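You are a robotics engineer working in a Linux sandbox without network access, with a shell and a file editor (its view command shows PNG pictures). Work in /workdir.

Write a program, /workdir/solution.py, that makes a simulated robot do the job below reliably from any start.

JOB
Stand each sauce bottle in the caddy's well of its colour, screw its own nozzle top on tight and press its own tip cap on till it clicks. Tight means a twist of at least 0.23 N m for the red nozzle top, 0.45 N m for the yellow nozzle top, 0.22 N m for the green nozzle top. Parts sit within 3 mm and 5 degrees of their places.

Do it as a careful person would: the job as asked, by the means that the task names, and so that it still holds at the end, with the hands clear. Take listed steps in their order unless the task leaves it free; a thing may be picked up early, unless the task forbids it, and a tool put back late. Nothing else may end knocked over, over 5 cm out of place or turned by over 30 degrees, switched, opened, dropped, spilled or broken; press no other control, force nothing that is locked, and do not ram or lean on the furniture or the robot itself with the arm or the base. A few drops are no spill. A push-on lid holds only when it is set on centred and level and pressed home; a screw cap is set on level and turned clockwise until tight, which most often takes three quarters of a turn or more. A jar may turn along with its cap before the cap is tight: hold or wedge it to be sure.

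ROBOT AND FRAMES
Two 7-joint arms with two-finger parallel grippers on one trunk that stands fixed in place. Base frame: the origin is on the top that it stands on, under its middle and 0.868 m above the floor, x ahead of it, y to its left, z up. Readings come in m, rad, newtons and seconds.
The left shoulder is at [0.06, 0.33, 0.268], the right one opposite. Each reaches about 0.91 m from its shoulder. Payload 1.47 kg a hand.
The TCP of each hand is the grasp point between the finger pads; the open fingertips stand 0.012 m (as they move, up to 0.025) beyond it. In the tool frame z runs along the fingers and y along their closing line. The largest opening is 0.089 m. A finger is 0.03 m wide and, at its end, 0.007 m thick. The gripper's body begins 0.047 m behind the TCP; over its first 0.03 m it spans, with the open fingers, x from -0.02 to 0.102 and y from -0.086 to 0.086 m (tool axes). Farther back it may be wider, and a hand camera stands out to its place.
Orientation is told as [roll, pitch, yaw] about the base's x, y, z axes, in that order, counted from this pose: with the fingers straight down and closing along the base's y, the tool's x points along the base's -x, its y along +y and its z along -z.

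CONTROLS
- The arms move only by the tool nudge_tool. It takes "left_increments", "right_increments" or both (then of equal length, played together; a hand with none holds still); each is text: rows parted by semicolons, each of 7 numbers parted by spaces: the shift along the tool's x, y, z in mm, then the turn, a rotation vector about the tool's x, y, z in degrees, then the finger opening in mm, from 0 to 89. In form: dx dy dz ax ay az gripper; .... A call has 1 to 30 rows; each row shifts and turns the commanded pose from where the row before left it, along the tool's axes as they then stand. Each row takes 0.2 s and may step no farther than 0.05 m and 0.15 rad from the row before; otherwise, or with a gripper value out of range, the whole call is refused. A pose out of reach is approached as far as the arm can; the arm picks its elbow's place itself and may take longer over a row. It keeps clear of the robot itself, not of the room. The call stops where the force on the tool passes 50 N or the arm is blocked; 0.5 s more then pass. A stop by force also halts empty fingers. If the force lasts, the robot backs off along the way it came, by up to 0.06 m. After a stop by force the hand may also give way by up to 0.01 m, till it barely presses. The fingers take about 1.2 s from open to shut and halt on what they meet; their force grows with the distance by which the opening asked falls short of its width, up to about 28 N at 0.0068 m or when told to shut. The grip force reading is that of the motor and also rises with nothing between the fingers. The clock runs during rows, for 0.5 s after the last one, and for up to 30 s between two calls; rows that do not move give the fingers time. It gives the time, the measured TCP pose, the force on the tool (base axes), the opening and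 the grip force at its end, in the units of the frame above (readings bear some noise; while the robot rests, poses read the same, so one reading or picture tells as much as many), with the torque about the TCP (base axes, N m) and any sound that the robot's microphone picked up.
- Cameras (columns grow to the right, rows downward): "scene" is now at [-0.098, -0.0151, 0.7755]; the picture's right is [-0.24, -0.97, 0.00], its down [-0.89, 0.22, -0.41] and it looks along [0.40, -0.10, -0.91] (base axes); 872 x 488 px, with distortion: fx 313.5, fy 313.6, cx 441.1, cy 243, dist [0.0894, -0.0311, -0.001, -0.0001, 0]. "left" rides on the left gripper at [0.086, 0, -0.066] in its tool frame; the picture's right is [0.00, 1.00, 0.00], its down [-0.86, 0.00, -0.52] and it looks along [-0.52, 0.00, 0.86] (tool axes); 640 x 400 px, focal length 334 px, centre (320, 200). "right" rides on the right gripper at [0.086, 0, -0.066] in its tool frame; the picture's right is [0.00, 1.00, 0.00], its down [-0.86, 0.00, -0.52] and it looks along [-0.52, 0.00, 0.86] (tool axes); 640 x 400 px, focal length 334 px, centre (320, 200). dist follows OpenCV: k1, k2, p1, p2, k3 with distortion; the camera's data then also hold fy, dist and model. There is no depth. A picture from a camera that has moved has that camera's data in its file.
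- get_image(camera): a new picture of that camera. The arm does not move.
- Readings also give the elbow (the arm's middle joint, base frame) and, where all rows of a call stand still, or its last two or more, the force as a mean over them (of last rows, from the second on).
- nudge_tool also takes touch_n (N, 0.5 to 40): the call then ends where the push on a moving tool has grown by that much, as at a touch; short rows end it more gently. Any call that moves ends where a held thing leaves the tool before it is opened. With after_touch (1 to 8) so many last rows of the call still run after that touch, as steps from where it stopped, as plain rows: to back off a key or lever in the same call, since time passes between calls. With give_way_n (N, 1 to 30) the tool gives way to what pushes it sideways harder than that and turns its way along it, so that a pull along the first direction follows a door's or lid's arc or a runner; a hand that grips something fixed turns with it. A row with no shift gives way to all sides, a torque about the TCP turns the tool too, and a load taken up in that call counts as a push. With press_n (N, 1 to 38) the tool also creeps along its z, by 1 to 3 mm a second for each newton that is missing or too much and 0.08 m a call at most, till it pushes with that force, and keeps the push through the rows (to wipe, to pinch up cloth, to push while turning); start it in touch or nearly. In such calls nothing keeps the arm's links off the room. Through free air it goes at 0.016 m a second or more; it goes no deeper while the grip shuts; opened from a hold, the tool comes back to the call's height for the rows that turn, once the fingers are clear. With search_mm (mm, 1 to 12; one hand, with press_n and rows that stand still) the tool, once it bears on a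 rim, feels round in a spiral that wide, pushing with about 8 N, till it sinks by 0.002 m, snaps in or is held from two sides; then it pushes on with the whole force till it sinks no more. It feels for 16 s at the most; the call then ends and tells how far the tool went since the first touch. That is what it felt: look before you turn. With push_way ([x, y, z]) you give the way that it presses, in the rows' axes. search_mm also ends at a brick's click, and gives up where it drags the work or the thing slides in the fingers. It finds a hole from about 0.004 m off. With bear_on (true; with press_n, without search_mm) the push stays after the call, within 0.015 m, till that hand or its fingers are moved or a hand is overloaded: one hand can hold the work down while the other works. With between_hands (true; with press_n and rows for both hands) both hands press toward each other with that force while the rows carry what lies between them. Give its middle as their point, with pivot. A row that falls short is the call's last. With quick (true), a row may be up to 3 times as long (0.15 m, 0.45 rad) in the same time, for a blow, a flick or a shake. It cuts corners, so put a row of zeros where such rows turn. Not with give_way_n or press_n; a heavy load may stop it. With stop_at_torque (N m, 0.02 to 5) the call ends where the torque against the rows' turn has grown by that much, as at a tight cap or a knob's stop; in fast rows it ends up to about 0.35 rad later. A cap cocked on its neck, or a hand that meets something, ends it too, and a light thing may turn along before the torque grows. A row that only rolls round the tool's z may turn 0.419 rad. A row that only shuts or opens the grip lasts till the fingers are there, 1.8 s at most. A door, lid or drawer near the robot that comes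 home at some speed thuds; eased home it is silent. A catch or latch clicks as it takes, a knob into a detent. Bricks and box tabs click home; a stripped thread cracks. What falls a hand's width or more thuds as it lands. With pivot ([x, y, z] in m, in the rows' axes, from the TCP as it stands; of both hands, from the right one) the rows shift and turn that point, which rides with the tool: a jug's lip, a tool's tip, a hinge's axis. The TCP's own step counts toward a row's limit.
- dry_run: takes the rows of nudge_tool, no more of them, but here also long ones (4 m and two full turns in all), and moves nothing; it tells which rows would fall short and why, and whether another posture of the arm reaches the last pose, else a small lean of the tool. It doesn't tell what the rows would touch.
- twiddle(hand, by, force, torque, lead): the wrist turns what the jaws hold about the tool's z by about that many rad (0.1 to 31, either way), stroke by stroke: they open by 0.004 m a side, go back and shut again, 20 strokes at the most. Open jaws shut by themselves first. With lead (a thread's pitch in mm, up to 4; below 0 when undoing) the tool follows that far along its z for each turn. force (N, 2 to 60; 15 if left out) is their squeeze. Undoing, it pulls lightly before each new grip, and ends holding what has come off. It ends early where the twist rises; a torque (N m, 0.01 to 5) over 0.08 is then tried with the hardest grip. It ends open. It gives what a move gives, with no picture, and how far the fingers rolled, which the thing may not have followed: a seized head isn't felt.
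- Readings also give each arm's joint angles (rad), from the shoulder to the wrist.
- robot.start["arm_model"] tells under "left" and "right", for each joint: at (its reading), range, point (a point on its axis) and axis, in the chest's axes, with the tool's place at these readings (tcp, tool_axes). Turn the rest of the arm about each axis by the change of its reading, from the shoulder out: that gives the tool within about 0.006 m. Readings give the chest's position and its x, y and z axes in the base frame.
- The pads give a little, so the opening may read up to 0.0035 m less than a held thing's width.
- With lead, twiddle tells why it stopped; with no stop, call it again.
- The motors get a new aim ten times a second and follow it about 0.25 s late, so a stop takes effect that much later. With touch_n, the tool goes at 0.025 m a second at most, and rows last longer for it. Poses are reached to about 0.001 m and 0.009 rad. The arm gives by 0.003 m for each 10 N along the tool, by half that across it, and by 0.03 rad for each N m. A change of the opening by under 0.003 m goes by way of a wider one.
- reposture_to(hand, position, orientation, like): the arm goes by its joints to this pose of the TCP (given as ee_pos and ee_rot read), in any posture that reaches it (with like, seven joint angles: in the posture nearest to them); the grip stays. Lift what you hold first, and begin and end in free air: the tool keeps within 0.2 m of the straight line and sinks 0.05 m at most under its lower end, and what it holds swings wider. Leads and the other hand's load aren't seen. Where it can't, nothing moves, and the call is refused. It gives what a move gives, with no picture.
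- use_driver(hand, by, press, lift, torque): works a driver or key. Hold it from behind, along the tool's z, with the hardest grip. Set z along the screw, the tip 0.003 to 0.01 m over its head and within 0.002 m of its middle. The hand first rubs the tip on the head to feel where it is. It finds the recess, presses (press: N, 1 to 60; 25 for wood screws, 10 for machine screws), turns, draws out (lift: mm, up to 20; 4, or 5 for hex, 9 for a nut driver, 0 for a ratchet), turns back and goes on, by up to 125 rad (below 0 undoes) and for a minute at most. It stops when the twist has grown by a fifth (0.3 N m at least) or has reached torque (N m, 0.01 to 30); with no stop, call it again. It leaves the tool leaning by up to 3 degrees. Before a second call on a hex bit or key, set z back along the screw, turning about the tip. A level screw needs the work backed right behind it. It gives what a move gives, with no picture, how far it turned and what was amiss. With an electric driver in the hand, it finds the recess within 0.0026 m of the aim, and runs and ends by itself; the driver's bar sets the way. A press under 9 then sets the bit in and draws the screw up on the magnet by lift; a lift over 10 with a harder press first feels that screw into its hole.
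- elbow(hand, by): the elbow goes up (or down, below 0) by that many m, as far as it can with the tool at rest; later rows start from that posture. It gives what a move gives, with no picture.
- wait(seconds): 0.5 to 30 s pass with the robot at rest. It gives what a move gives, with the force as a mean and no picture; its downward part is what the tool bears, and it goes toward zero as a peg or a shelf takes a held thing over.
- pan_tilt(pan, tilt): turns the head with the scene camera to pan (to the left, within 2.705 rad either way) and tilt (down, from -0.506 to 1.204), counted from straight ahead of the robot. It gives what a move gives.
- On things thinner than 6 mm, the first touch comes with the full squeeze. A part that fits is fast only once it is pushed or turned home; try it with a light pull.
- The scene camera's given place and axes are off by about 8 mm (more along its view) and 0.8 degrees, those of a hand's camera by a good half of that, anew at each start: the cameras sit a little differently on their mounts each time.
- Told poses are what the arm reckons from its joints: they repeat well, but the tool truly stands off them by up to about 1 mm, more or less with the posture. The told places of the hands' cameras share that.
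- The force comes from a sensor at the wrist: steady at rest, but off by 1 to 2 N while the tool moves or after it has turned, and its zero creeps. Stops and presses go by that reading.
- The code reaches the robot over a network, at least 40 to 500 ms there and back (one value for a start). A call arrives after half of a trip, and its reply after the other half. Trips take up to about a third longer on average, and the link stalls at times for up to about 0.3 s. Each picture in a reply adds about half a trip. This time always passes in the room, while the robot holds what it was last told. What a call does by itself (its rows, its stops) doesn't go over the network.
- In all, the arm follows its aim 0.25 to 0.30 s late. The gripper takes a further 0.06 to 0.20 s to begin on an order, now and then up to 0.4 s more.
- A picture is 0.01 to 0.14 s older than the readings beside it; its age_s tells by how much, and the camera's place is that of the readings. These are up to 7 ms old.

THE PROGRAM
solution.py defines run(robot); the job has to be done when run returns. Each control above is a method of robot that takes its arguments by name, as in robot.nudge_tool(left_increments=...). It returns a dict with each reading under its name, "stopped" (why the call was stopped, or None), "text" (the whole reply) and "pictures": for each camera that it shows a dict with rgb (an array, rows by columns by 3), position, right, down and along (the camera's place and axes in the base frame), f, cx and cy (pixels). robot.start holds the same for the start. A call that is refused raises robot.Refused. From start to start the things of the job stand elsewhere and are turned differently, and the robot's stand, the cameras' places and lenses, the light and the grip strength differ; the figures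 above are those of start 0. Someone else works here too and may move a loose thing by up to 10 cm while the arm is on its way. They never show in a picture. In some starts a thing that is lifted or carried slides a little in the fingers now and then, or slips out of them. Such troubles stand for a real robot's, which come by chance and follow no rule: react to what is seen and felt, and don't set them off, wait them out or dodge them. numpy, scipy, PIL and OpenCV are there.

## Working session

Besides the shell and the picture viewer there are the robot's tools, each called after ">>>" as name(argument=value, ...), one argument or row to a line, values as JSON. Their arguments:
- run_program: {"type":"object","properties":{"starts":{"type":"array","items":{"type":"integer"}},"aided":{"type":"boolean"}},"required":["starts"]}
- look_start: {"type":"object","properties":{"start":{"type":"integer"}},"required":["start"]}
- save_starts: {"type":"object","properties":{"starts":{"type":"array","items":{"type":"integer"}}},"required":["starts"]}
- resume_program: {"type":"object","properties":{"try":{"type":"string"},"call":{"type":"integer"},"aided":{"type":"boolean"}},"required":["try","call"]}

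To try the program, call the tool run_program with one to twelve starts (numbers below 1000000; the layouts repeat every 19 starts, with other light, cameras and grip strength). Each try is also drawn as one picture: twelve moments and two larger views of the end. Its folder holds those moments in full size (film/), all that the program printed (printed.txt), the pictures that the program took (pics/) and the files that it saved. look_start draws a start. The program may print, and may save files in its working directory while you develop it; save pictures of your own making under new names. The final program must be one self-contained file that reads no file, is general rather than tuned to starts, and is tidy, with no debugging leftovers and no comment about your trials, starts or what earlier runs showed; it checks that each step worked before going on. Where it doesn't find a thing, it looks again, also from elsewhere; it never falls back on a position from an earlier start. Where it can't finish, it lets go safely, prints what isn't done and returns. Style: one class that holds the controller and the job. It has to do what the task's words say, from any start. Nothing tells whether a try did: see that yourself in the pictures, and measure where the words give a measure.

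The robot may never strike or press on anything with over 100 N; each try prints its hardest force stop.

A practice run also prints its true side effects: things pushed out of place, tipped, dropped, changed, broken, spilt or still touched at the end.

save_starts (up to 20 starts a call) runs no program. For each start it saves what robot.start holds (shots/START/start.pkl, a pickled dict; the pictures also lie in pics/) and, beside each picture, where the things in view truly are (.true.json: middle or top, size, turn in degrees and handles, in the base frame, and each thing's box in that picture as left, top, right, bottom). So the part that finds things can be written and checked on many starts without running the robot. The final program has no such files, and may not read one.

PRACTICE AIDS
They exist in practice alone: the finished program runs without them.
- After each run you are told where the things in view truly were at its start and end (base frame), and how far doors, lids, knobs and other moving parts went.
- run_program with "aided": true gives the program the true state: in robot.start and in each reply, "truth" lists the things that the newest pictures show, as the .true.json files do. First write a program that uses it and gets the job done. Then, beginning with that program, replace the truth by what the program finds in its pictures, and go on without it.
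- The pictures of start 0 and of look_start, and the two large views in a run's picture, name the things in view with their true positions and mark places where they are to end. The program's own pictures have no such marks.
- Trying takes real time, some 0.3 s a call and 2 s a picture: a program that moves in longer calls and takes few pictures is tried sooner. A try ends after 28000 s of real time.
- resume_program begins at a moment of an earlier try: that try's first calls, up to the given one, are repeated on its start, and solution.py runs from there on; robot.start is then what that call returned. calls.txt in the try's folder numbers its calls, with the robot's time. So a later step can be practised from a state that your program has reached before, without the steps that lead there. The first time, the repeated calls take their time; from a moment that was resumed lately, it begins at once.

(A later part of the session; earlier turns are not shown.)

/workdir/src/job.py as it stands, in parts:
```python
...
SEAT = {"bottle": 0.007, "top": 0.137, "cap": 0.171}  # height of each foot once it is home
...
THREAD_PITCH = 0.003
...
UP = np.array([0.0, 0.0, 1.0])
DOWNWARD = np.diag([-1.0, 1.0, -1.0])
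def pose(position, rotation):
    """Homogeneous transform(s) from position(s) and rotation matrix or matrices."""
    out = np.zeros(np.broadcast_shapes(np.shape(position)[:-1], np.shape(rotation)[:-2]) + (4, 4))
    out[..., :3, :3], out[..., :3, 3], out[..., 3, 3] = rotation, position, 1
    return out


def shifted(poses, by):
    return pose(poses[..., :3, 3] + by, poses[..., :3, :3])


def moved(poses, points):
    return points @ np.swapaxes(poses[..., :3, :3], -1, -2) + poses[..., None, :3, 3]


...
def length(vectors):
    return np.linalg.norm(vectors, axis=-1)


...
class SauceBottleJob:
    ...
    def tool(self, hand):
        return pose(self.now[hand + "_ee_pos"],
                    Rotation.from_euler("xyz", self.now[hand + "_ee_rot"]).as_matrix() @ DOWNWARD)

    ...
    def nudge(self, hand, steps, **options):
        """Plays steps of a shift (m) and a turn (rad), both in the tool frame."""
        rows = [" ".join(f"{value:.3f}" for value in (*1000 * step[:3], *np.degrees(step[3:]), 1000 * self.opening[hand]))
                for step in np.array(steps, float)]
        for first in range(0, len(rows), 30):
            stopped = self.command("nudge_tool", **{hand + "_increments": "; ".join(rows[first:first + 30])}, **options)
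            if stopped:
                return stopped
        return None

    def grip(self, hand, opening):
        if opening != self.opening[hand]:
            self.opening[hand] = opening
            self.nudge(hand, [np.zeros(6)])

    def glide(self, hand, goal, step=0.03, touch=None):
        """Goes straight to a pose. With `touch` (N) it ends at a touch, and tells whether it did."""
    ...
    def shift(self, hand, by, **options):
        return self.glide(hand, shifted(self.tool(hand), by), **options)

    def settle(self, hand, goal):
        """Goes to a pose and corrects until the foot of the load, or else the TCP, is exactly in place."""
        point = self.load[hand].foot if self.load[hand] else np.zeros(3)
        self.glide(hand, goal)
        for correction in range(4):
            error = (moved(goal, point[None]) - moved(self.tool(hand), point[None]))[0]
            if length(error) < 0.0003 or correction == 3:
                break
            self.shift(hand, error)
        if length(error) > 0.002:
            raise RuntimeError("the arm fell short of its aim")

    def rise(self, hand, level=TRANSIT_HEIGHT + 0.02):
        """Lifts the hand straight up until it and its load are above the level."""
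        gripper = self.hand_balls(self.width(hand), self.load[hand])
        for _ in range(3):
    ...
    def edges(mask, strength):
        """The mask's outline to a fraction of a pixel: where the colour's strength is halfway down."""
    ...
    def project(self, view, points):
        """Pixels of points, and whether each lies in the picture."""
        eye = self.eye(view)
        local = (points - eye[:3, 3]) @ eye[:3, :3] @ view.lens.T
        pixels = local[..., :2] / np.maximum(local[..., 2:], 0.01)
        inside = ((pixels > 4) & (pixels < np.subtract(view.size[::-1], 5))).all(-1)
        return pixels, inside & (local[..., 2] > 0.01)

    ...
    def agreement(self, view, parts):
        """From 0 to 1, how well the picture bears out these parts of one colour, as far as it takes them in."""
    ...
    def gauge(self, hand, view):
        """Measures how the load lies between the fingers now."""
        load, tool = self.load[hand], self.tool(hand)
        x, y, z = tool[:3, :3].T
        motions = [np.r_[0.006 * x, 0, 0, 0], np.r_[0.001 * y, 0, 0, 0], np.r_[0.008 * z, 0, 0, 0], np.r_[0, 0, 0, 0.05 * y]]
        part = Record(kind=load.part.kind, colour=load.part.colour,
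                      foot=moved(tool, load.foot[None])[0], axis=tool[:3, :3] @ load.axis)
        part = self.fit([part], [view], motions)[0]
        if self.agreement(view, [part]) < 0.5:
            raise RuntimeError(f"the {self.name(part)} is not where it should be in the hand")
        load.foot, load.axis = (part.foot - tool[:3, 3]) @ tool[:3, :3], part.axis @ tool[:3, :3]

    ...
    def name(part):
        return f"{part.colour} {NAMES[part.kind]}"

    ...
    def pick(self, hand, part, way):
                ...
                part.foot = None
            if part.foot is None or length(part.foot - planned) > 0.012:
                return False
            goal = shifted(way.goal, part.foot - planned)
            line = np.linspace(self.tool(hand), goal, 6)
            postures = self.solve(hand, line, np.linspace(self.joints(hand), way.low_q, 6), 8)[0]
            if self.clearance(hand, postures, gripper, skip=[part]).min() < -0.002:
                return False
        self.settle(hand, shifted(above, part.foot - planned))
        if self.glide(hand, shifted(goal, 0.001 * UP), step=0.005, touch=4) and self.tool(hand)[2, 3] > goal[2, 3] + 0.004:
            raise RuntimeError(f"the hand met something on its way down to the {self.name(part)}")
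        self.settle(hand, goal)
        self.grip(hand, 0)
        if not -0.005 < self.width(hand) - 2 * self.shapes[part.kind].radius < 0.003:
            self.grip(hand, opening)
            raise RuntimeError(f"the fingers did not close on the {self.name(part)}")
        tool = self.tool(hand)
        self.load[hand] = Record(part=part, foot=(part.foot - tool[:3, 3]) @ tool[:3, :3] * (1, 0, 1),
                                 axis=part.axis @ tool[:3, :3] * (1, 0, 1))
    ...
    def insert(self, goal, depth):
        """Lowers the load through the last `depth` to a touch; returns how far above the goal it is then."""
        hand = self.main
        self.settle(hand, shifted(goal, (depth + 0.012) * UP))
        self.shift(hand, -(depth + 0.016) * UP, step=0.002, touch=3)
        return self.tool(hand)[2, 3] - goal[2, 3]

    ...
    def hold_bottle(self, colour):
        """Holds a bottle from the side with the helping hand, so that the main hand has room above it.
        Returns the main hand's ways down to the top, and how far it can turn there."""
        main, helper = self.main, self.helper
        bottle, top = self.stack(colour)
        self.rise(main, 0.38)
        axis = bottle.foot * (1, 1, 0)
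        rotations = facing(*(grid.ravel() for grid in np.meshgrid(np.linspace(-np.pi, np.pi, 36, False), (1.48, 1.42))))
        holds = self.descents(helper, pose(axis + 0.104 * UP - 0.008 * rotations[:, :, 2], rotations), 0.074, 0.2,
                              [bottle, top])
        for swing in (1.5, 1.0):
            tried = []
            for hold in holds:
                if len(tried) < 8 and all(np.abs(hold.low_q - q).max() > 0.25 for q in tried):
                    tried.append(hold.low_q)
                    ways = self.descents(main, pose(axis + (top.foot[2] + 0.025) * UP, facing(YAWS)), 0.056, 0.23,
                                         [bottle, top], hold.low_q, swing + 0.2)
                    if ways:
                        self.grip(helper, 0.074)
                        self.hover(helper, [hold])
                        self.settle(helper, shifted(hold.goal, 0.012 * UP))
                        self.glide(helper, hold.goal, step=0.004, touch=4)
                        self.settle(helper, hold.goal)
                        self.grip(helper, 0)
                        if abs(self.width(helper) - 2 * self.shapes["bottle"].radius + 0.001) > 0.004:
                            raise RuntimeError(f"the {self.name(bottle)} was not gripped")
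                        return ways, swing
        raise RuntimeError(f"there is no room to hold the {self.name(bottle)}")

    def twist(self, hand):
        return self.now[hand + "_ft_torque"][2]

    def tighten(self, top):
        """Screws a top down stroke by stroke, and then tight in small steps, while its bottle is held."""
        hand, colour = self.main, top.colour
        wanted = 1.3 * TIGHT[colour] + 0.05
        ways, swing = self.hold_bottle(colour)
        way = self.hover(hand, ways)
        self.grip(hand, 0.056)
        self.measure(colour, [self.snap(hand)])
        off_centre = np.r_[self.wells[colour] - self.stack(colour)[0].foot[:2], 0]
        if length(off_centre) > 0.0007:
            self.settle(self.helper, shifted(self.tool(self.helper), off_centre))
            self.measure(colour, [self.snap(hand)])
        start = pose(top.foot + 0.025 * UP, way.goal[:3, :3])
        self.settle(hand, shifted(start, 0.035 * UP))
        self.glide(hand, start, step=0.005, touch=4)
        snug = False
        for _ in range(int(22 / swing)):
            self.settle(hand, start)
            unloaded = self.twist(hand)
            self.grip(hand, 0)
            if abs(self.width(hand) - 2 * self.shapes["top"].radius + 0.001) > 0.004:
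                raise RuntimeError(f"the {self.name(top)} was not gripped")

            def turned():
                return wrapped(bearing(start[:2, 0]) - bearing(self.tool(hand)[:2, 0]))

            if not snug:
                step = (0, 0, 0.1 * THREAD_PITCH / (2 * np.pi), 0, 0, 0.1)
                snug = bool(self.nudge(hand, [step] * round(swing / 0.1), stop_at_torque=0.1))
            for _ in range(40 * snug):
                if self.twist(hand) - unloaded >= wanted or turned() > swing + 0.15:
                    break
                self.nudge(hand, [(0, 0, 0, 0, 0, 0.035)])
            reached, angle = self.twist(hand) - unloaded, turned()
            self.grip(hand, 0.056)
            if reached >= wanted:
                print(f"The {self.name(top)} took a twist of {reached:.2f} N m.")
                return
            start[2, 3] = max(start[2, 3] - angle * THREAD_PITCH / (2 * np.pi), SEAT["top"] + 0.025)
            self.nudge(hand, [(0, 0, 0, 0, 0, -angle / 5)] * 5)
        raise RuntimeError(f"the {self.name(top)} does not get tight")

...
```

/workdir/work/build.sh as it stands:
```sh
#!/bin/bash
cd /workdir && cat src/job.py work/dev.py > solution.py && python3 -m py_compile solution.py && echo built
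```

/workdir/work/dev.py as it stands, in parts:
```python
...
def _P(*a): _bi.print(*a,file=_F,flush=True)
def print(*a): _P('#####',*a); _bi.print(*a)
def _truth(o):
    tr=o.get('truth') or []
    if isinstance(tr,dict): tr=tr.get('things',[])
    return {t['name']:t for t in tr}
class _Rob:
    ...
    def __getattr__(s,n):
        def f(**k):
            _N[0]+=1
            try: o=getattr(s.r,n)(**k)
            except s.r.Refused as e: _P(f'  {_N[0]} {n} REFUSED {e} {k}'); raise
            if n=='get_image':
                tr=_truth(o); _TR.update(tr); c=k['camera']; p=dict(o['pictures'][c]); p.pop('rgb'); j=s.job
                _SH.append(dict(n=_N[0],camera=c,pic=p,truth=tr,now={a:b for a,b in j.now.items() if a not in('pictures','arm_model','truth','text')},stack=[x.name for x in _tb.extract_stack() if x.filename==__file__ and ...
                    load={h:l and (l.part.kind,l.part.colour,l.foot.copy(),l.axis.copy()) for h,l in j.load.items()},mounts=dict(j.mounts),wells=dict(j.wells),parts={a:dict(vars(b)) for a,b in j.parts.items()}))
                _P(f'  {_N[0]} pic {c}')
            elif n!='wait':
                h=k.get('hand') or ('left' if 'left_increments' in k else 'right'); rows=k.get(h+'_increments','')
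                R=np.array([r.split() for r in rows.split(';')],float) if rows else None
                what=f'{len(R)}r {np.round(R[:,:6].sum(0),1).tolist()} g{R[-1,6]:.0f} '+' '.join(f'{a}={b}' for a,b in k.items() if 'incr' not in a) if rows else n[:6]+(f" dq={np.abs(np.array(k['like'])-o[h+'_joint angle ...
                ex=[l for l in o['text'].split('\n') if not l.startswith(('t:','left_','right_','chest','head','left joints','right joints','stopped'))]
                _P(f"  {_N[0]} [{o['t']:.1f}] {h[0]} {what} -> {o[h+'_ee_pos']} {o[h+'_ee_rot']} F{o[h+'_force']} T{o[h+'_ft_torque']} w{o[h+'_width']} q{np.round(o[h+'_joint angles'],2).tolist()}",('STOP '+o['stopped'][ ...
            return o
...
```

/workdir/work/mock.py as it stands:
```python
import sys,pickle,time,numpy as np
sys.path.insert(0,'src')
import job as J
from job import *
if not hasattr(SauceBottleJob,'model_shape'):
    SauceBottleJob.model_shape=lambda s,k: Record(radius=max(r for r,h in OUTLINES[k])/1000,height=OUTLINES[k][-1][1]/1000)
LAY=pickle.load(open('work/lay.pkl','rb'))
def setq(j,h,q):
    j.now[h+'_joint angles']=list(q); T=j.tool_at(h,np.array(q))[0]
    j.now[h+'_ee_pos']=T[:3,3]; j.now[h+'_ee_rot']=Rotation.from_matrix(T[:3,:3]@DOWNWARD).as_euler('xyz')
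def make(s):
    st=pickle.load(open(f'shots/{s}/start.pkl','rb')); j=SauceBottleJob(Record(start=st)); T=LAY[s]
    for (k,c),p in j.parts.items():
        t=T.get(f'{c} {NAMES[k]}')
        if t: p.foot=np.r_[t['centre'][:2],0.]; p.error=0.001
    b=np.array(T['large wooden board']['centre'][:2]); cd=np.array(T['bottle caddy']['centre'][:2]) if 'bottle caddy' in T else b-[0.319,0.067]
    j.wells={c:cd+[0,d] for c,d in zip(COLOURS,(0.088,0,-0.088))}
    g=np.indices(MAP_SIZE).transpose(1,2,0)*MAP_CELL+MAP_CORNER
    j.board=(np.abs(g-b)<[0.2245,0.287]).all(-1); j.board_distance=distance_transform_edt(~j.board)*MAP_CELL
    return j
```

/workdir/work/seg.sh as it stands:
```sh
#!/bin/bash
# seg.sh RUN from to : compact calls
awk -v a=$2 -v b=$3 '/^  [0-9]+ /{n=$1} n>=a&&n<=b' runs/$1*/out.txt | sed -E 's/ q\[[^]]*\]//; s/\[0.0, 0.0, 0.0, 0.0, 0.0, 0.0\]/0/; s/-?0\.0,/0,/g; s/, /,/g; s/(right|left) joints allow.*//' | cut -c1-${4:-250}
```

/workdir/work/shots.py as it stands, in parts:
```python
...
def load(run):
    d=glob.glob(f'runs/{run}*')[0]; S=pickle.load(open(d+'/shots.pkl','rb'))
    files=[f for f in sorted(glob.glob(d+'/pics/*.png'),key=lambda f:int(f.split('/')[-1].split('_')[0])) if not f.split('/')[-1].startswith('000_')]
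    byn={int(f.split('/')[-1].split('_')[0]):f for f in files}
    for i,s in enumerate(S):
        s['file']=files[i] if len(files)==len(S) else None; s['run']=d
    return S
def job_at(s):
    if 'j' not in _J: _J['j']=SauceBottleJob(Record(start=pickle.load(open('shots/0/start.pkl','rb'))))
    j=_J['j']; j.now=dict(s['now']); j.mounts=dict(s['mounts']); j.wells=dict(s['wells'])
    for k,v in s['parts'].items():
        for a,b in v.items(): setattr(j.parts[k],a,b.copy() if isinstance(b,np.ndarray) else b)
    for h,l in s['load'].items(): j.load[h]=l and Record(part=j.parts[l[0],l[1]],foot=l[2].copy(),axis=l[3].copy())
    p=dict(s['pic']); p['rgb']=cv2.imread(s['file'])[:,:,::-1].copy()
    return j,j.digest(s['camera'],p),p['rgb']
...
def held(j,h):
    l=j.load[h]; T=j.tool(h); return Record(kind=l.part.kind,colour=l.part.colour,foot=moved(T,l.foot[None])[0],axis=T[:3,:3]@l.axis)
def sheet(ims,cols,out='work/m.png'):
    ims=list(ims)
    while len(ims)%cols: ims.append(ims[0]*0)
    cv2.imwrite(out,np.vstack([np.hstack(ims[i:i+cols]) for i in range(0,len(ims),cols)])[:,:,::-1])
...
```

View /workdir/work/m.png

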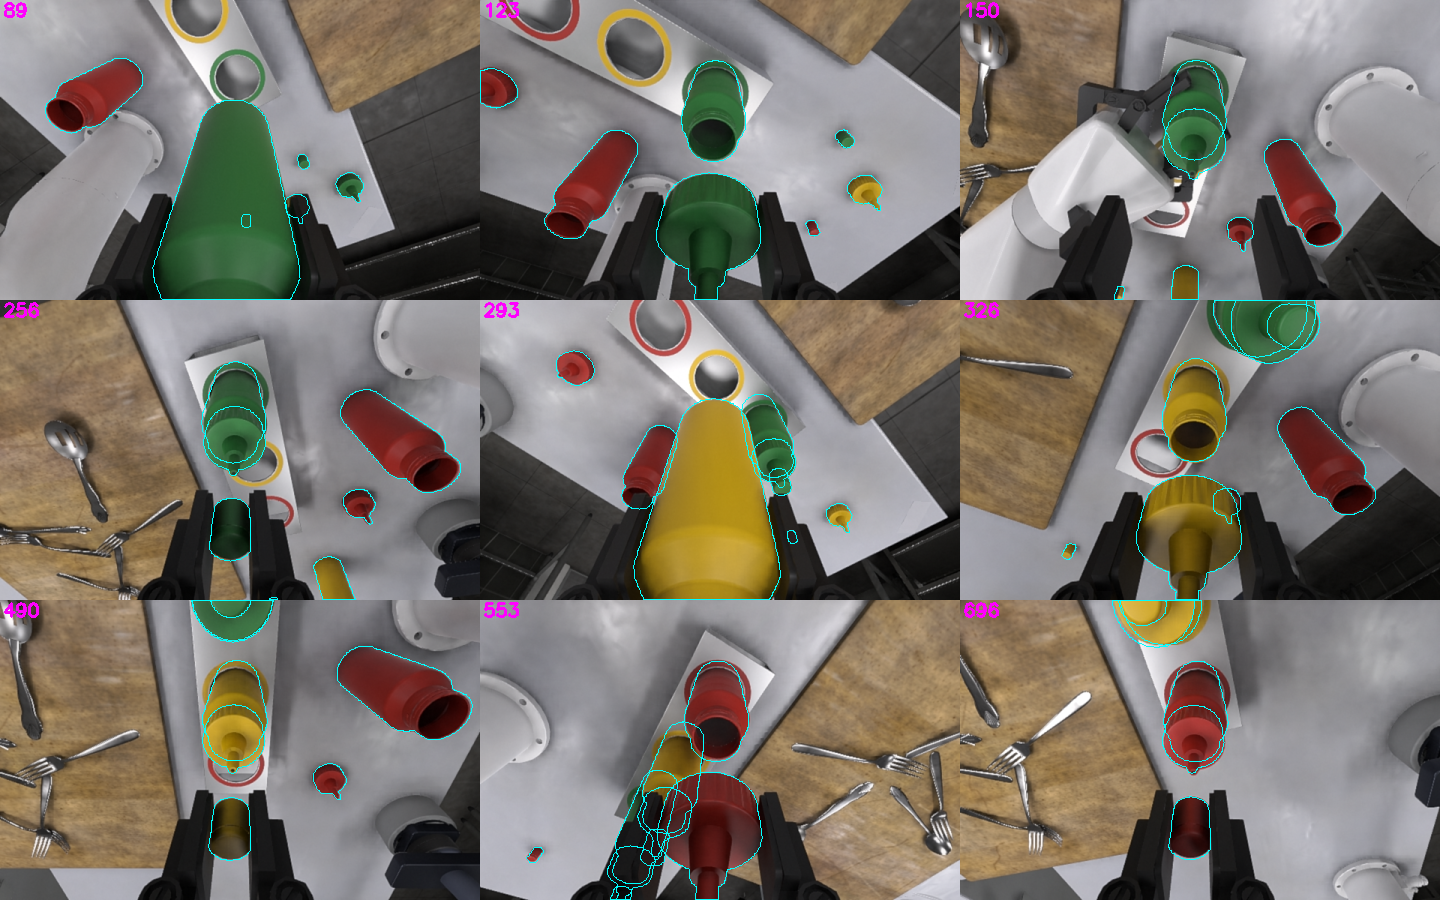

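```bash
cd /workdir && cat > work/t6.py <<'E'
import sys; sys.path.insert(0,'work')
from shots import *
S=load(sys.argv[1]); ims=[]
for s in S:
    if s['n'] in map(int,sys.argv[2:]):
        j,v,im=job_at(s); p=held(j,'right'); sc=3
        u=j.project(v,p.foot+p.axis*j.shapes[p.kind].height*(0.5 if p.kind!='bottle' else 0.2))[0].astype(int); x0=u[0]-80; y0=min(max(u[1]-80,0),400-160)
        im=np.uint8(255*(im/255)**0.6)
        big=cv2.resize(im,None,fx=sc,fy=sc,interpolation=cv2.INTER_CUBIC)
        for e in v.edges[p.colour]: cv2.circle(big,tuple(np.rint((e+0.5)*sc-0.5).astype(int)),1,(0,255,255),-1)
        ims.append(big[y0*sc:(y0+160)*sc,x0*sc:(x0+160)*sc])
sheet(ims,3)
E
python3 work/t6.py 017 553 326 293 256 490 696
```

```text
(no output)
```

View /workdir/work/m.png

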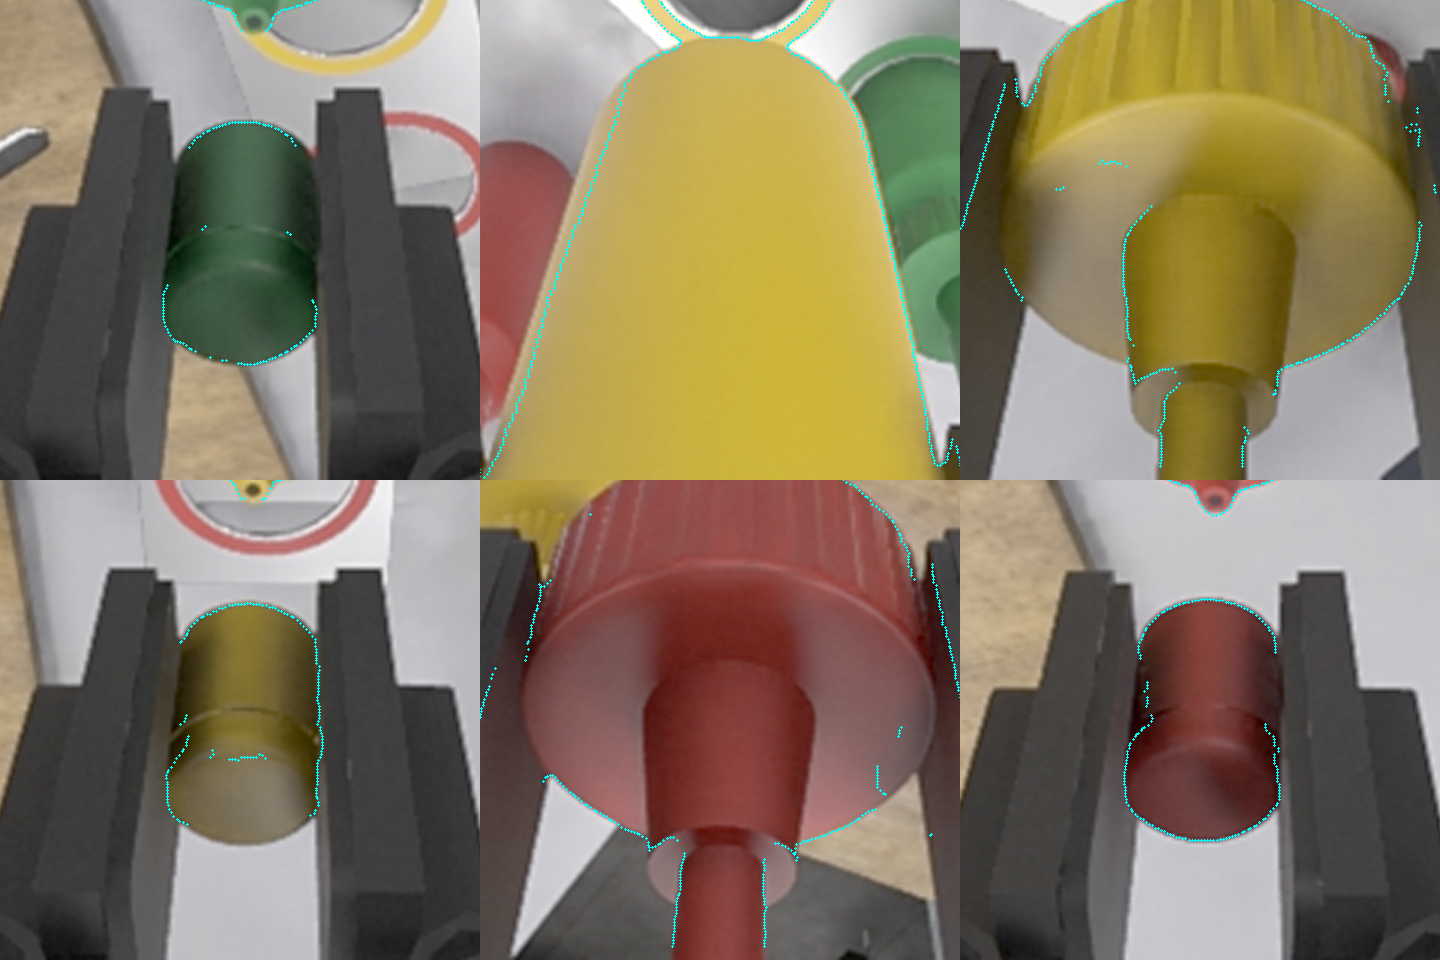

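```bash
cd /workdir
python3 - <<'E'
s=open('src/job.py').read()
def rep(a,b,n=1):
    global s
    assert s.count(a)==n,(s.count(a),a)
    s=s.replace(a,b)
rep('''        """Plays steps of a shift (m) and a turn (rad), both in the tool frame."""
        rows = [" ".join(f"{value:.3f}" for value in (*1000 * step[:3], *np.degrees(step[3:]), 1000 * self.opening[hand]))
                for step in np.array(steps, float)]
''','''        """Plays steps. Each is a shift (m) and a turn (rad) in the tool frame, or just a new opening."""
        rows = []
        for step in steps:
            if np.isscalar(step):
                self.opening[hand], step = step, np.zeros(6)
            values = np.r_[np.multiply(step[:3], 1000), np.degrees(step[3:]), 1000 * self.opening[hand]]
            rows.append(" ".join(f"{value:.3f}" for value in values))
''')
rep('''            self.opening[hand] = opening
            self.nudge(hand, [np.zeros(6)])
''','''            self.nudge(hand, [opening])
''')
rep('''        """Goes to a pose and corrects until the foot of the load, or else the TCP, is exactly in place."""
        point = self.load[hand].foot if self.load[hand] else np.zeros(3)
        self.glide(hand, goal)
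        for correction in range(4):
            error = (moved(goal, point[None]) - moved(self.tool(hand), point[None]))[0]
            if length(error) < 0.0003 or correction == 3:
                break
            self.shift(hand, error)
        if length(error) > 0.002:
            raise RuntimeError("the arm fell short of its aim")
''','''        """Goes to a pose and corrects until the foot of the load, or else the TCP, is exactly in place."""
        point = self.load[hand].foot[None] if self.load[hand] else np.zeros((1, 3))

        def error():
            return (moved(goal, point) - moved(self.tool(hand), point))[0]

        if length(error()) > 0.002 or np.abs(goal - self.tool(hand)).max() > 0.015:
            self.glide(hand, goal)
        for _ in range(3):
            if length(error() * (1, 1, 0.5)) > 0.0008:
                self.shift(hand, 0.7 * error())
        if length(error()) > 0.0025:
            raise RuntimeError("the arm fell short of its aim")
''')
rep('''        self.settle(hand, shifted(above, part.foot - planned))
        if self.glide(hand, shifted(goal, 0.001 * UP), step=0.005, touch=4) and self.tool(hand)[2, 3] > goal[2, 3] + 0.004:
''','''        if length(shifted(above, part.foot - planned)[:2, 3] - self.tool(hand)[:2, 3]) > 0.002:
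            self.glide(hand, shifted(above, part.foot - planned))
        if self.glide(hand, goal, step=0.005, touch=4) and self.tool(hand)[2, 3] > goal[2, 3] + 0.004:
''')
rep('''                        self.settle(helper, shifted(hold.goal, 0.012 * UP))
''','''                        self.glide(helper, shifted(hold.goal, 0.012 * UP))
''')
rep('''        self.settle(hand, shifted(start, 0.035 * UP))
        self.glide(hand, start, step=0.005, touch=4)
        snug = False
        for _ in range(int(22 / swing)):
            self.settle(hand, start)
            unloaded = self.twist(hand)
            self.grip(hand, 0)
''','''        self.glide(hand, shifted(start, 0.022 * UP))
        self.glide(hand, start, step=0.005, touch=4)
        self.settle(hand, start)
        unloaded, snug = self.twist(hand), False
        self.grip(hand, 0)
        for _ in range(int(22 / swing)):
''')
rep('''                step = (0, 0, 0.1 * THREAD_PITCH / (2 * np.pi), 0, 0, 0.1)
                snug = bool(self.nudge(hand, [step] * round(swing / 0.1), stop_at_torque=0.1))
''','''                step = np.array([0, 0, THREAD_PITCH / (2 * np.pi), 0, 0, 1]) * 0.15
                snug = bool(self.nudge(hand, [step] * round(swing / 0.15), stop_at_torque=0.15))
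''')
rep('''            reached, angle = self.twist(hand) - unloaded, turned()
            self.grip(hand, 0.056)
            if reached >= wanted:
                print(f"The {self.name(top)} took a twist of {reached:.2f} N m.")
                return
            start[2, 3] = max(start[2, 3] - angle * THREAD_PITCH / (2 * np.pi), SEAT["top"] + 0.025)
            self.nudge(hand, [(0, 0, 0, 0, 0, -angle / 5)] * 5)
''','''            if self.twist(hand) - unloaded >= wanted:
                print(f"The {self.name(top)} took a twist of {self.twist(hand) - unloaded:.2f} N m.")
                return
            self.nudge(hand, [0.056] + [(0, 0, 0, 0, 0, -turned() / 5)] * 5 + [0])
''')
rep('''        for swing in (1.5, 1.0):''','''        for swing in (1.5, 1.05):''')
rep('''        if self.agreement(view, [part]) < 0.5:
            raise RuntimeError(f"the {self.name(part)} is not where it should be in the hand")''','''        if self.agreement(view, [part]) < 0.3:
            raise RuntimeError(f"the {self.name(part)} is not where it should be in the hand")''')
rep('''        if length(off_centre) > 0.0007:''','''        if length(off_centre) > 0.0012:''')
open('src/job.py','w').write(s)

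d=open('work/dev.py').read()
d=d.replace('''_P(f"  {_N[0]} [{o['t']:.1f}] {h[0]}''','''_TR.update(_truth(o)); l=s.job.load[h]; t=l and _truth(o).get(s.job.name(l.part))
                if t:
                    T=pose(o[h+'_ee_pos'],Rotation.from_euler('xyz',o[h+'_ee_rot']).as_matrix()@DOWNWARD); ex.append(f"INHAND {np.round(1000*(np.array(t['centre'])-T[:3,3])@T[:3,:3]).astype(int).tolist()} tilt {t['tilt']}")
                _P(f"  {_N[0]} [{o['t']:.1f}|{_tm.time()-_T0:.0f}] {h[0]}''')
d=d.replace("_TR={}","_TR={}; _T0=_tm.time()")
d=d.replace("'right joints','stopped'))]","'right joints','stopped','truth'))]")
open('work/dev.py','w').write(d)
E
work/build.sh; work/seg.sh 017 335 468 200 | grep -E '1r \[0,0,0,0,0,2|STOP|####' | cut -c1-170 | awk 'NR%2==1' | head -30; work/seg.sh 017 574 670 200 | grep -E '15r|1r \[0,0,0,0,0,2|STOP|####' | cut -c1-170
```

```text
built
  454 [771.0] r 10r [0,0,0.5,0,0,57.3] g0 stop_at_torque=0.1 -> [0.2838,-0.2298,0.1662] [-0.007,-0.005,0.965] F[0.8,-0.3,0.1] T[-0.05,0,-0.2] w0.0428 STOP stopped in row 
  456 [772.8] r 1r [0,0,0,0,0,2.0] g0  -> [0.2836,-0.2295,0.1662] [-0.007,-0.005,0.909] F[-0.7,0.2,0.0] T[0,-0.04,0.29] w0.0428 
  458 [774.7] r 1r [0,0,0,0,0,2.0] g0  -> [0.2834,-0.2293,0.1662] [-0.007,-0.003,0.843] F[-0.6,-0.1,0.2] T[0,-0.04,0.38] w0.0428 
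  460 [776.5] r 1r [0,0,0,0,0,2.0] g0  -> [0.2835,-0.2291,0.1661] [-0.007,-0.004,0.778] F[-0.8,0.2,-0.2] T[-0.02,0.02,0.53] w0.0428 
  462 [778.4] r 1r [0,0,0,0,0,2.0] g0  -> [0.2838,-0.2295,0.1662] [-0.006,-0.005,0.712] F[-1.9,2.3,-0.3] T[-0.01,-0.01,0.66] w0.0428 
  600 [1010.1] r 15r [0,0,0.7,0,0,86.0] g0 stop_at_torque=0.1 -> [0.2856,-0.1425,0.1713] [0.002,0.004,0.328] F[-2.7,2.5,-0.1] T[0.13,0.17,0.05] w0.0423 
  608 [1025.5] r 15r [0,0,0.7,0,0,86.0] g0 stop_at_torque=0.1 -> [0.2861,-0.1419,0.1712] [0.002,0.011,0.333] F[-4.8,1.2,0.2] T[0.11,0.22,0.07] w0.0423 
  616 [1041.1] r 15r [0,0,0.7,0,0,86.0] g0 stop_at_torque=0.1 -> [0.2852,-0.1422,0.1702] [-0.004,0,0.326] F[-2.6,1.3,-0.1] T[0.01,0.23,0.04] w0.0428 
  624 [1057.7] r 15r [0,0,0.7,0,0,86.0] g0 stop_at_torque=0.1 -> [0.2853,-0.1424,0.1688] [0,0.003,0.339] F[-3.2,2.2,-0.1] T[0.01,0.09,0.04] w0.0423 
  632 [1074.0] r 15r [0,0,0.7,0,0,86.0] g0 stop_at_torque=0.1 -> [0.2854,-0.1421,0.1693] [0,0.004,0.325] F[-2.7,2.0,-0.1] T[0.09,0.23,0.05] w0.0428 
  640 [1089.8] r 15r [0,0,0.7,0,0,86.0] g0 stop_at_torque=0.1 -> [0.2853,-0.1428,0.1677] [0.002,0.003,0.333] F[-3.3,1.8,0.1] T[0.16,0.14,0.06] w0.0428 
  648 [1104.8] r 15r [0,0,0.7,0,0,86.0] g0 stop_at_torque=0.1 -> [0.286,-0.1425,0.1674] [0.005,0.002,0.33] F[-3.0,2.5,0.2] T[-0.01,0.06,0.04] w0.0423 
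  656 [1118.0] r 15r [0,0,0.7,0,0,86.0] g0 stop_at_torque=0.1 -> [0.286,-0.1431,0.1671] [0.003,-0.004,1.26] F[-0.1,0.4,0.1] T[-0.06,-0.04,-0.14] w0.0428 STOP stopped in r
  657 [1119.0] r 1r [0,0,0,0,0,2.0] g0  -> [0.2858,-0.143,0.1671] [0.004,-0.003,1.239] F[-0.4,0.5,0.2] T[-0.03,0.01,0.17] w0.0428 
  658 [1119.9] r 1r [0,0,0,0,0,2.0] g0  -> [0.2857,-0.1429,0.1671] [0.004,-0.003,1.202] F[-0.2,0.4,0.1] T[-0.07,0.02,0.18] w0.0428 
  659 [1120.8] r 1r [0,0,0,0,0,2.0] g0  -> [0.2856,-0.1429,0.167] [0.004,-0.004,1.169] F[-0.4,0.1,0.3] T[-0.04,-0.02,0.19] w0.0428 
  660 [1121.8] r 1r [0,0,0,0,0,2.0] g0  -> [0.2856,-0.1429,0.167] [0.003,-0.003,1.136] F[0,0.2,0.1] T[-0.04,0.03,0.21] w0.0428 
  661 [1122.7] r 1r [0,0,0,0,0,2.0] g0  -> [0.2855,-0.1429,0.167] [0.004,-0.004,1.102] F[-0.1,-0.2,0.3] T[0,0,0.28] w0.0428 
  662 [1123.6] r 1r [0,0,0,0,0,2.0] g0  -> [0.286,-0.143,0.167] [0.003,-0.004,1.066] F[-1.0,0.5,-0.1] T[-0.01,0,0.31] w0.0428 
  663 [1124.5] r 1r [0,0,0,0,0,2.0] g0  -> [0.2856,-0.1429,0.167] [0.005,-0.003,1.03] F[-1.7,0.6,0.2] T[-0.03,-0.02,0.31] w0.0428 
  664 [1125.5] r 1r [0,0,0,0,0,2.0] g0  -> [0.2856,-0.1428,0.1668] [0.005,-0.004,0.997] F[-0.9,0.2,0.1] T[0.03,0,0.37] w0.0428 
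##### The red nozzle top took a twist of 0.37 N m.
```

>>> run_program(
  starts=[0,9],
  aided=true,
)

```text
start 0: the program ran to its end; ended at 999 s after 518 calls; force stops 0; side effects: none; picture: runs/018_start0/film.png
truly, at the start (base frame, m): red sauce bottle middle [0.213, -0.375, 0.073], turned -3.0 degrees; yellow sauce bottle middle [0.273, 0.143, 0.073], turned -67.0 degrees; green sauce bottle middle [0.169, 0.016, 0.073], turned 105.0 degrees; red nozzle top middle [0.144, 0.151, 0.025], turned 10.0 degrees; red tip cap middle [0.245, -0.539, 0.011], turned -161.0 degrees; yellow nozzle top middle [0.107, -0.455, 0.025], turned 124.0 degrees; yellow tip cap middle [0.209, 0.278, 0.011], turned 6.0 degrees; green nozzle top middle [0.3, -0.592, 0.025], turned 170.0 degrees; green tip cap middle [0.291, -0.485, 0.011], turned -85.0 degrees; fork middle [0.448, -0.084, 0.022], turned 20.0 degrees; fork middle [0.54, 0.029, 0.025], turned 68.0 degrees; large wooden board middle [0.554, -0.113, 0.006], turned -90.0 degrees; fork middle [0.591, 0.048, 0.022], turned 144.0 degrees; fork middle [0.608, -0.075, 0.022], turned -34.0 degrees; slotted spoon middle [0.48, -0.197, 0.022], turned -105.0 degrees; spoon middle [0.628, -0.122, 0.018], turned -15.0 degrees
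truly, at the end (base frame, m): red sauce bottle middle [0.234, -0.093, 0.08], turned 84.0 degrees; yellow sauce bottle middle [0.235, -0.181, 0.08], turned -22.0 degrees; green sauce bottle middle [0.235, -0.269, 0.08], turned 95.0 degrees; red nozzle top middle [0.149, -0.582, 0.025], turned 26.0 degrees; red tip cap middle [0.245, -0.539, 0.011], turned -161.0 degrees; yellow nozzle top middle [0.241, 0.08, 0.025], turned -130.0 degrees; yellow tip cap middle [0.211, -0.657, 0.011], turned -53.0 degrees; green nozzle top middle [0.235, -0.269, 0.162], turned -130.0 degrees; green tip cap middle [0.235, -0.269, 0.182], turned -55.0 degrees
Trouble: the green sauce bottle did not go into its well.
Trouble: no free way for the right arm.
Trouble: no free way for the right arm.
The green nozzle top took a twist of 0.35 N m.
Trouble: the yellow nozzle top did not go onto the neck.
Trouble: the yellow nozzle top did not go onto the neck.
Trouble: the yellow nozzle top did not go onto the neck.
Trouble: the yellow nozzle top did not go onto the neck.
Trouble: the yellow nozzle top did not go onto the neck.
Trouble: the red nozzle top did not go onto the neck.
Trouble: the red nozzle top did not go onto the neck.
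Trouble: the red nozzle top did not go onto the neck.
Trouble: the red nozzle top did not go onto the neck.
Trouble: the red nozzle top did not go onto the neck.
Not done: red nozzle top, red tip cap, yellow nozzle top, yellow tip cap.

start 9: the program ran to its end; ended at 909 s after 461 calls; force stops 0; side effects: none; picture: runs/018_start9/film.png
truly, at the start (base frame, m): red sauce bottle middle [0.31, -0.425, 0.073], turned -98.0 degrees; yellow sauce bottle middle [0.07, -0.12, 0.073], turned 79.0 degrees; green sauce bottle middle [0.16, -0.153, 0.073], turned -96.0 degrees; red nozzle top middle [0.132, 0.068, 0.025], turned -57.0 degrees; red tip cap middle [0.368, -0.547, 0.011], turned -102.0 degrees; yellow nozzle top middle [0.144, -0.239, 0.025], turned -45.0 degrees; yellow tip cap middle [0.176, -0.059, 0.011], turned -140.0 degrees; green nozzle top middle [0.297, -0.636, 0.025], turned 66.0 degrees; green tip cap middle [0.176, -0.37, 0.011], turned 174.0 degrees; fork middle [0.498, -0.134, 0.022], turned 20.0 degrees; fork middle [0.59, -0.021, 0.025], turned 68.0 degrees; fork middle [0.641, -0.002, 0.022], turned 144.0 degrees; large wooden board middle [0.605, -0.163, 0.006], turned -90.0 degrees; fork middle [0.658, -0.125, 0.022], turned -34.0 degrees; slotted spoon middle [0.53, -0.247, 0.022], turned -105.0 degrees; bottle caddy middle [0.285, -0.23, 0.026], turned -90.0 degrees
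truly, at the end (base frame, m): red sauce bottle middle [0.286, -0.141, 0.08], turned 6.0 degrees; yellow sauce bottle middle [0.287, -0.231, 0.08], turned 75.0 degrees; green sauce bottle middle [0.285, -0.319, 0.08], turned 176.0 degrees; red nozzle top middle [0.286, -0.141, 0.162], turned -172.0 degrees; red tip cap middle [0.286, -0.141, 0.182], turned -56.0 degrees; yellow nozzle top middle [0.287, -0.231, 0.162], turned -52.0 degrees; yellow tip cap middle [0.287, -0.231, 0.182], turned 180.0 degrees; green nozzle top middle [0.285, -0.319, 0.162], turned 96.0 degrees; green tip cap middle [0.209, -0.551, 0.011], turned 170.0 degrees
Trouble: the arm fell short of its aim.
Trouble: the green nozzle top did not go onto the neck.
The green nozzle top took a twist of 0.36 N m.
Trouble: no free way for the right arm.
Trouble: no free way for the right arm.
Trouble: no free way for the right arm.
Trouble: no free way for the right arm.
Trouble: no free way for the right arm.
Trouble: the yellow nozzle top did not go onto the neck.
The yellow nozzle top took a twist of 0.70 N m.
Trouble: the red nozzle top did not go onto the neck.
The red nozzle top took a twist of 0.37 N m.
Not done: green tip cap.
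```

```bash
cd /workdir; for d in runs/018*; do echo $d $(stat -c %y $d/solution.py | cut -c12-19) $(stat -c %y $d/out.txt | cut -c12-19) $(tail -3 $d/out.txt | head -1 | cut -c1-30); done; grep -v '^  [0-9]' runs/018_start0/out.txt | grep -v seen | sed 's/np.float64//g; s/nozzle //g; s/sauce //g' | cut -c1-260
```

```text
runs/018_start0 09:25:18 09:54:08 == clear_hands (call 518, cpu
runs/018_start9 09:25:18 09:59:09 461 [908.9|2029] r repost dq
== survey  (call 0, cpu 1)
     mount [-0.001  -0.0048 -0.0069] [-0.0021  0.0013  0.0043] {'red': array([ 0.2351, -0.0918]), 'yellow': array([ 0.2343, -0.1797]), 'green': array([ 0.2335, -0.2676])} [0.235, -0.18, 0.026]
== relay yellow top (call 114, cpu 27)
== take yellow top (call 114, cpu 27)
== pick right yellow top (call 116, cpu 29)
== set_down right (call 125, cpu 30)
     gauge [14.95 -0.63 28.31] pitch -37.1 agree 0.84 yellow top: err [1. 0. 0.] true [0.135, -0.58, 0.21] tilt 0
== relay yellow tip cap (call 132, cpu 32)
== take yellow tip cap (call 132, cpu 32)
== pick right yellow tip cap (call 135, cpu 35)
== set_down right (call 145, cpu 35)
     gauge [12.42 -0.42 31.43] pitch -35.1 agree 0.71 yellow tip cap: err [-1.1  2.  -0.6] true [0.211, -0.656, 0.195] tilt 0
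== stand_bottle green bottle (call 153, cpu 39)
== take green bottle (call 153, cpu 39)
== pick right green bottle (call 155, cpu 42)
== line_up green bottle (call 164, cpu 42)
     gauge [  1.78  -0.85 109.69] pitch -1.6 agree 0.76 green bottle: err [-1.2  0.  -1.8] true [0.233, -0.268, 0.273] tilt 0
     measure well [ 0.2346 -0.2681] [0.235, -0.18, 0.026] [] []
== insert  (call 172, cpu 43)
##### Trouble: the green bottle did not go into its well.
== stand_bottle green bottle (call 175, cpu 43)
== line_up green bottle (call 175, cpu 43)
     gauge [  0.94  -0.84 110.2 ] pitch -1.4 agree 0.74 green bottle: err [-1.5 -0.1 -1.8] true [0.235, -0.268, 0.275] tilt 1
     measure well [ 0.2345 -0.2682] [0.235, -0.18, 0.026] [] []
== insert  (call 183, cpu 44)
== set_top green top (call 187, cpu 44)
== take green top (call 187, cpu 44)
== pick right green top (call 189, cpu 45)
== line_up green top (call 199, cpu 46)
     gauge [ 0.21 -1.09 26.57] pitch 0.1 agree 0.98 green top: err [-0.7  0.9 -0.5] true [0.234, -0.27, 0.245] tilt 0
     measure well [ 0.2343 -0.2679] [0.235, -0.18, 0.026] ['green bottle: err [-1.   0.6 -0.5] true [0.236, -0.27, 0.08] tilt 0'] [(0.79), (0.88)]
== insert  (call 207, cpu 48)
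== tighten green top (call 213, cpu 48)
== hold_bottle green (call 213, cpu 48)
##### Trouble: no free way for the right arm.
== tighten green top (call 225, cpu 76)
== hold_bottle green (call 225, cpu 76)
##### Trouble: no free way for the right arm.
== tighten green top (call 235, cpu 104)
== hold_bottle green (call 235, cpu 104)
     measure well [ 0.2342 -0.2674] [0.235, -0.18, 0.026] ['green bottle: err [-0.3  1.  -0.5] true [0.235, -0.269, 0.08] tilt 0', 'green top: err [ 1.1  1.4 -1.7] true [0.235, -0.269, 0.17] tilt 0'] [(0.86)]
##### The green top took a twist of 0.35 N m.
== press_cap green tip cap (call 278, cpu 112)
== take green tip cap (call 278, cpu 112)
== pick right green tip cap (call 279, cpu 112)
== line_up green tip cap (call 289, cpu 113)
     gauge [-2.07 -0.12 30.63] pitch -0.0 agree 0.51 green tip cap: err [ 0.7  1.2 -1.6] true [0.236, -0.267, 0.23] tilt 0
     measure well [ 0.2343 -0.2675] [0.235, -0.18, 0.026] ['green bottle: err [-1.6 -0.4 -0.5] true [0.235, -0.269, 0.08] tilt 0', 'green top: err [-0.2 -0.   0.6] true [0.235, -0.269, 0.162] tilt 0'] [(0.87), (0.81)]
== insert  (call 296, cpu 115)
== stand_bottle yellow bottle (call 305, cpu 115)
== take yellow bottle (call 305, cpu 115)
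== pick right yellow bottle (call 307, cpu 119)
== pick right yellow bottle (call 315, cpu 124)
== line_up yellow bottle (call 322, cpu 124)
     gauge [  1.67  -0.73 106.56] pitch 2.3 agree 0.70 yellow bottle: err [1.4 2.6 1.8] true [0.236, -0.179, 0.272] tilt 0
     measure well [ 0.2346 -0.1797] [0.235, -0.18, 0.026] [] []
== insert  (call 330, cpu 125)
== set_top yellow top (call 335, cpu 125)
== take yellow top (call 335, cpu 125)
== pick right yellow top (call 337, cpu 126)
== line_up yellow top (call 346, cpu 127)
     gauge [ 1.55 -0.88 25.13] pitch 0.2 agree 0.77 yellow top: err [-2.1  0.2  0.5] true [0.234, -0.179, 0.246] tilt 0
     measure well [ 0.2343 -0.1799] [0.235, -0.18, 0.026] ['yellow bottle: err [-1.4 -0.4 -0.5] true [0.236, -0.18, 0.08] tilt 0'] [(0.9), (0.87)]
== insert  (call 354, cpu 129)
##### Trouble: the yellow top did not go onto the neck.
== set_top yellow top (call 358, cpu 129)
== line_up yellow top (call 358, cpu 129)
     gauge [ 1.67 -0.91 25.12] pitch -0.1 agree 0.74 yellow top: err [-1.8  0.3  0.5] true [0.236, -0.181, 0.245] tilt 0
     measure well [ 0.2345 -0.18  ] [0.235, -0.18, 0.026] ['yellow bottle: err [-0.9  0.2 -0.5] true [0.234, -0.181, 0.08] tilt 0'] [(0.88), (0.88)]
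== insert  (call 366, cpu 130)
##### Trouble: the yellow top did not go onto the neck.
== set_top yellow top (call 370, cpu 130)
== line_up yellow top (call 370, cpu 130)
     gauge [ 1.78 -0.81 25.06] pitch -0.2 agree 0.79 yellow top: err [-2.1  0.8  0.8] true [0.235, -0.181, 0.244] tilt 0
     measure well [ 0.2345 -0.18  ] [0.235, -0.18, 0.026] ['yellow bottle: err [-0.8 -0.  -0.5] true [0.233, -0.181, 0.08] tilt 0'] [(0.87), (0.86)]
== insert  (call 378, cpu 132)
##### Trouble: the yellow top did not go onto the neck.
== set_top yellow top (call 382, cpu 132)
== line_up yellow top (call 382, cpu 132)
     gauge [ 1.88 -0.81 25.15] pitch 0.1 agree 0.82 yellow top: err [-1.4  1.4  0.7] true [0.233, -0.182, 0.244] tilt 0
     measure well [ 0.2344 -0.1797] [0.235, -0.18, 0.026] ['yellow bottle: err [-0.7  0.4 -0.5] true [0.234, -0.181, 0.08] tilt 0'] [(0.88), (0.89)]
== insert  (call 390, cpu 134)
##### Trouble: the yellow top did not go onto the neck.
== set_top yellow top (call 394, cpu 134)
== line_up yellow top (call 394, cpu 134)
     gauge [ 1.76 -0.79 24.7 ] pitch -0.5 agree 0.80 yellow top: err [-1.4  0.9  0.7] true [0.235, -0.181, 0.245] tilt 1
     measure well [ 0.2344 -0.1798] [0.235, -0.18, 0.026] ['yellow bottle: err [-0.4  0.2 -0.5] true [0.233, -0.181, 0.08] tilt 0'] [(0.87), (0.89)]
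== insert  (call 402, cpu 135)
##### Trouble: the yellow top did not go onto the neck.
== clear_hands  (call 406, cpu 135)
== set_down right (call 406, cpu 135)
     gauge [ 0.6  -1.36 25.87] pitch -0.7 agree 0.82 yellow top: err [-0.9  0.  -0.3] true [0.24, 0.079, 0.209] tilt 0
== stand_bottle red bottle (call 417, cpu 136)
== take red bottle (call 417, cpu 136)
== pick right red bottle (call 418, cpu 139)
== line_up red bottle (call 427, cpu 139)
     gauge [56.68 -0.43 88.73] pitch -35.4 agree 0.72 red bottle: err [-0.2 -0.8  1.4] true [0.235, -0.091, 0.272] tilt 0
     measure well [ 0.2362 -0.0921] [0.235, -0.18, 0.026] [] []
== insert  (call 431, cpu 141)
== set_top red top (call 436, cpu 141)
== take red top (call 436, cpu 141)
== pick right red top (call 438, cpu 141)
== line_up red top (call 447, cpu 142)
     gauge [ 4.2  -0.83 23.57] pitch -2.7 agree 0.52 red top: err [-1.8  0.7  2.5] true [0.235, -0.091, 0.245] tilt 0
     measure well [ 0.2345 -0.092 ] [0.235, -0.18, 0.026] ['red bottle: err [-0.6  0.1 -0.5] true [0.236, -0.093, 0.08] tilt 0'] [(0.84), (0.87)]
== insert  (call 455, cpu 144)
##### Trouble: the red top did not go onto the neck.
== set_top red top (call 460, cpu 144)
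== line_up red top (call 460, cpu 144)
     gauge [ 5.04 -0.72 22.97] pitch -4.2 agree 0.52 red top: err [-2.4  1.1  3.1] true [0.237, -0.094, 0.243] tilt 2
     measure well [ 0.2348 -0.0918] [0.235, -0.18, 0.026] ['red bottle: err [-0.  -0.3 -0.5] true [0.234, -0.093, 0.08] tilt 0'] [(0.88), (0.86)]
== insert  (call 468, cpu 146)
##### Trouble: the red top did not go onto the neck.
== set_top red top (call 472, cpu 146)
== line_up red top (call 472, cpu 146)
     gauge [ 4.27 -0.73 23.38] pitch -3.3 agree 0.57 red top: err [-1.4  1.3  2.6] true [0.235, -0.095, 0.243] tilt 4
     measure well [ 0.2348 -0.0919] [0.235, -0.18, 0.026] ['red bottle: err [-0.3 -0.  -0.5] true [0.234, -0.092, 0.08] tilt 0'] [(0.88), (0.84)]
== insert  (call 480, cpu 147)
##### Trouble: the red top did not go onto the neck.
== set_top red top (call 484, cpu 148)
== line_up red top (call 484, cpu 148)
     gauge [ 3.99 -0.49 24.17] pitch -2.5 agree 0.58 red top: err [-2.1  0.8  1.7] true [0.235, -0.093, 0.242] tilt 3
     measure well [ 0.2348 -0.0918] [0.235, -0.18, 0.026] ['red bottle: err [-0.1  0.6 -0.5] true [0.235, -0.093, 0.08] tilt 0'] [(0.87), (0.88)]
== insert  (call 492, cpu 149)
##### Trouble: the red top did not go onto the neck.
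== set_top red top (call 496, cpu 149)
== line_up red top (call 496, cpu 149)
     gauge [ 6.12 -0.94 22.22] pitch -4.9 agree 0.51 red top: err [-2.3  1.7  3.7] true [0.236, -0.093, 0.244] tilt 2
     measure well [ 0.2346 -0.0918] [0.235, -0.18, 0.026] ['red bottle: err [-0.5 -0.1 -0.5] true [0.233, -0.093, 0.08] tilt 0'] [(0.85), (0.82)]
== insert  (call 504, cpu 151)
##### Trouble: the red top did not go onto the neck.
== clear_hands  (call 508, cpu 151)
== set_down right (call 508, cpu 151)
     gauge [ 2.28 -0.83 24.47] pitch -2.1 agree 0.81 red top: err [1.  1.3 1.7] true [0.146, -0.58, 0.206] tilt 4
== clear_hands  (call 518, cpu 152)
##### Not done: red top, red tip cap, yellow top, yellow tip cap.
cpu 151.628774871
```

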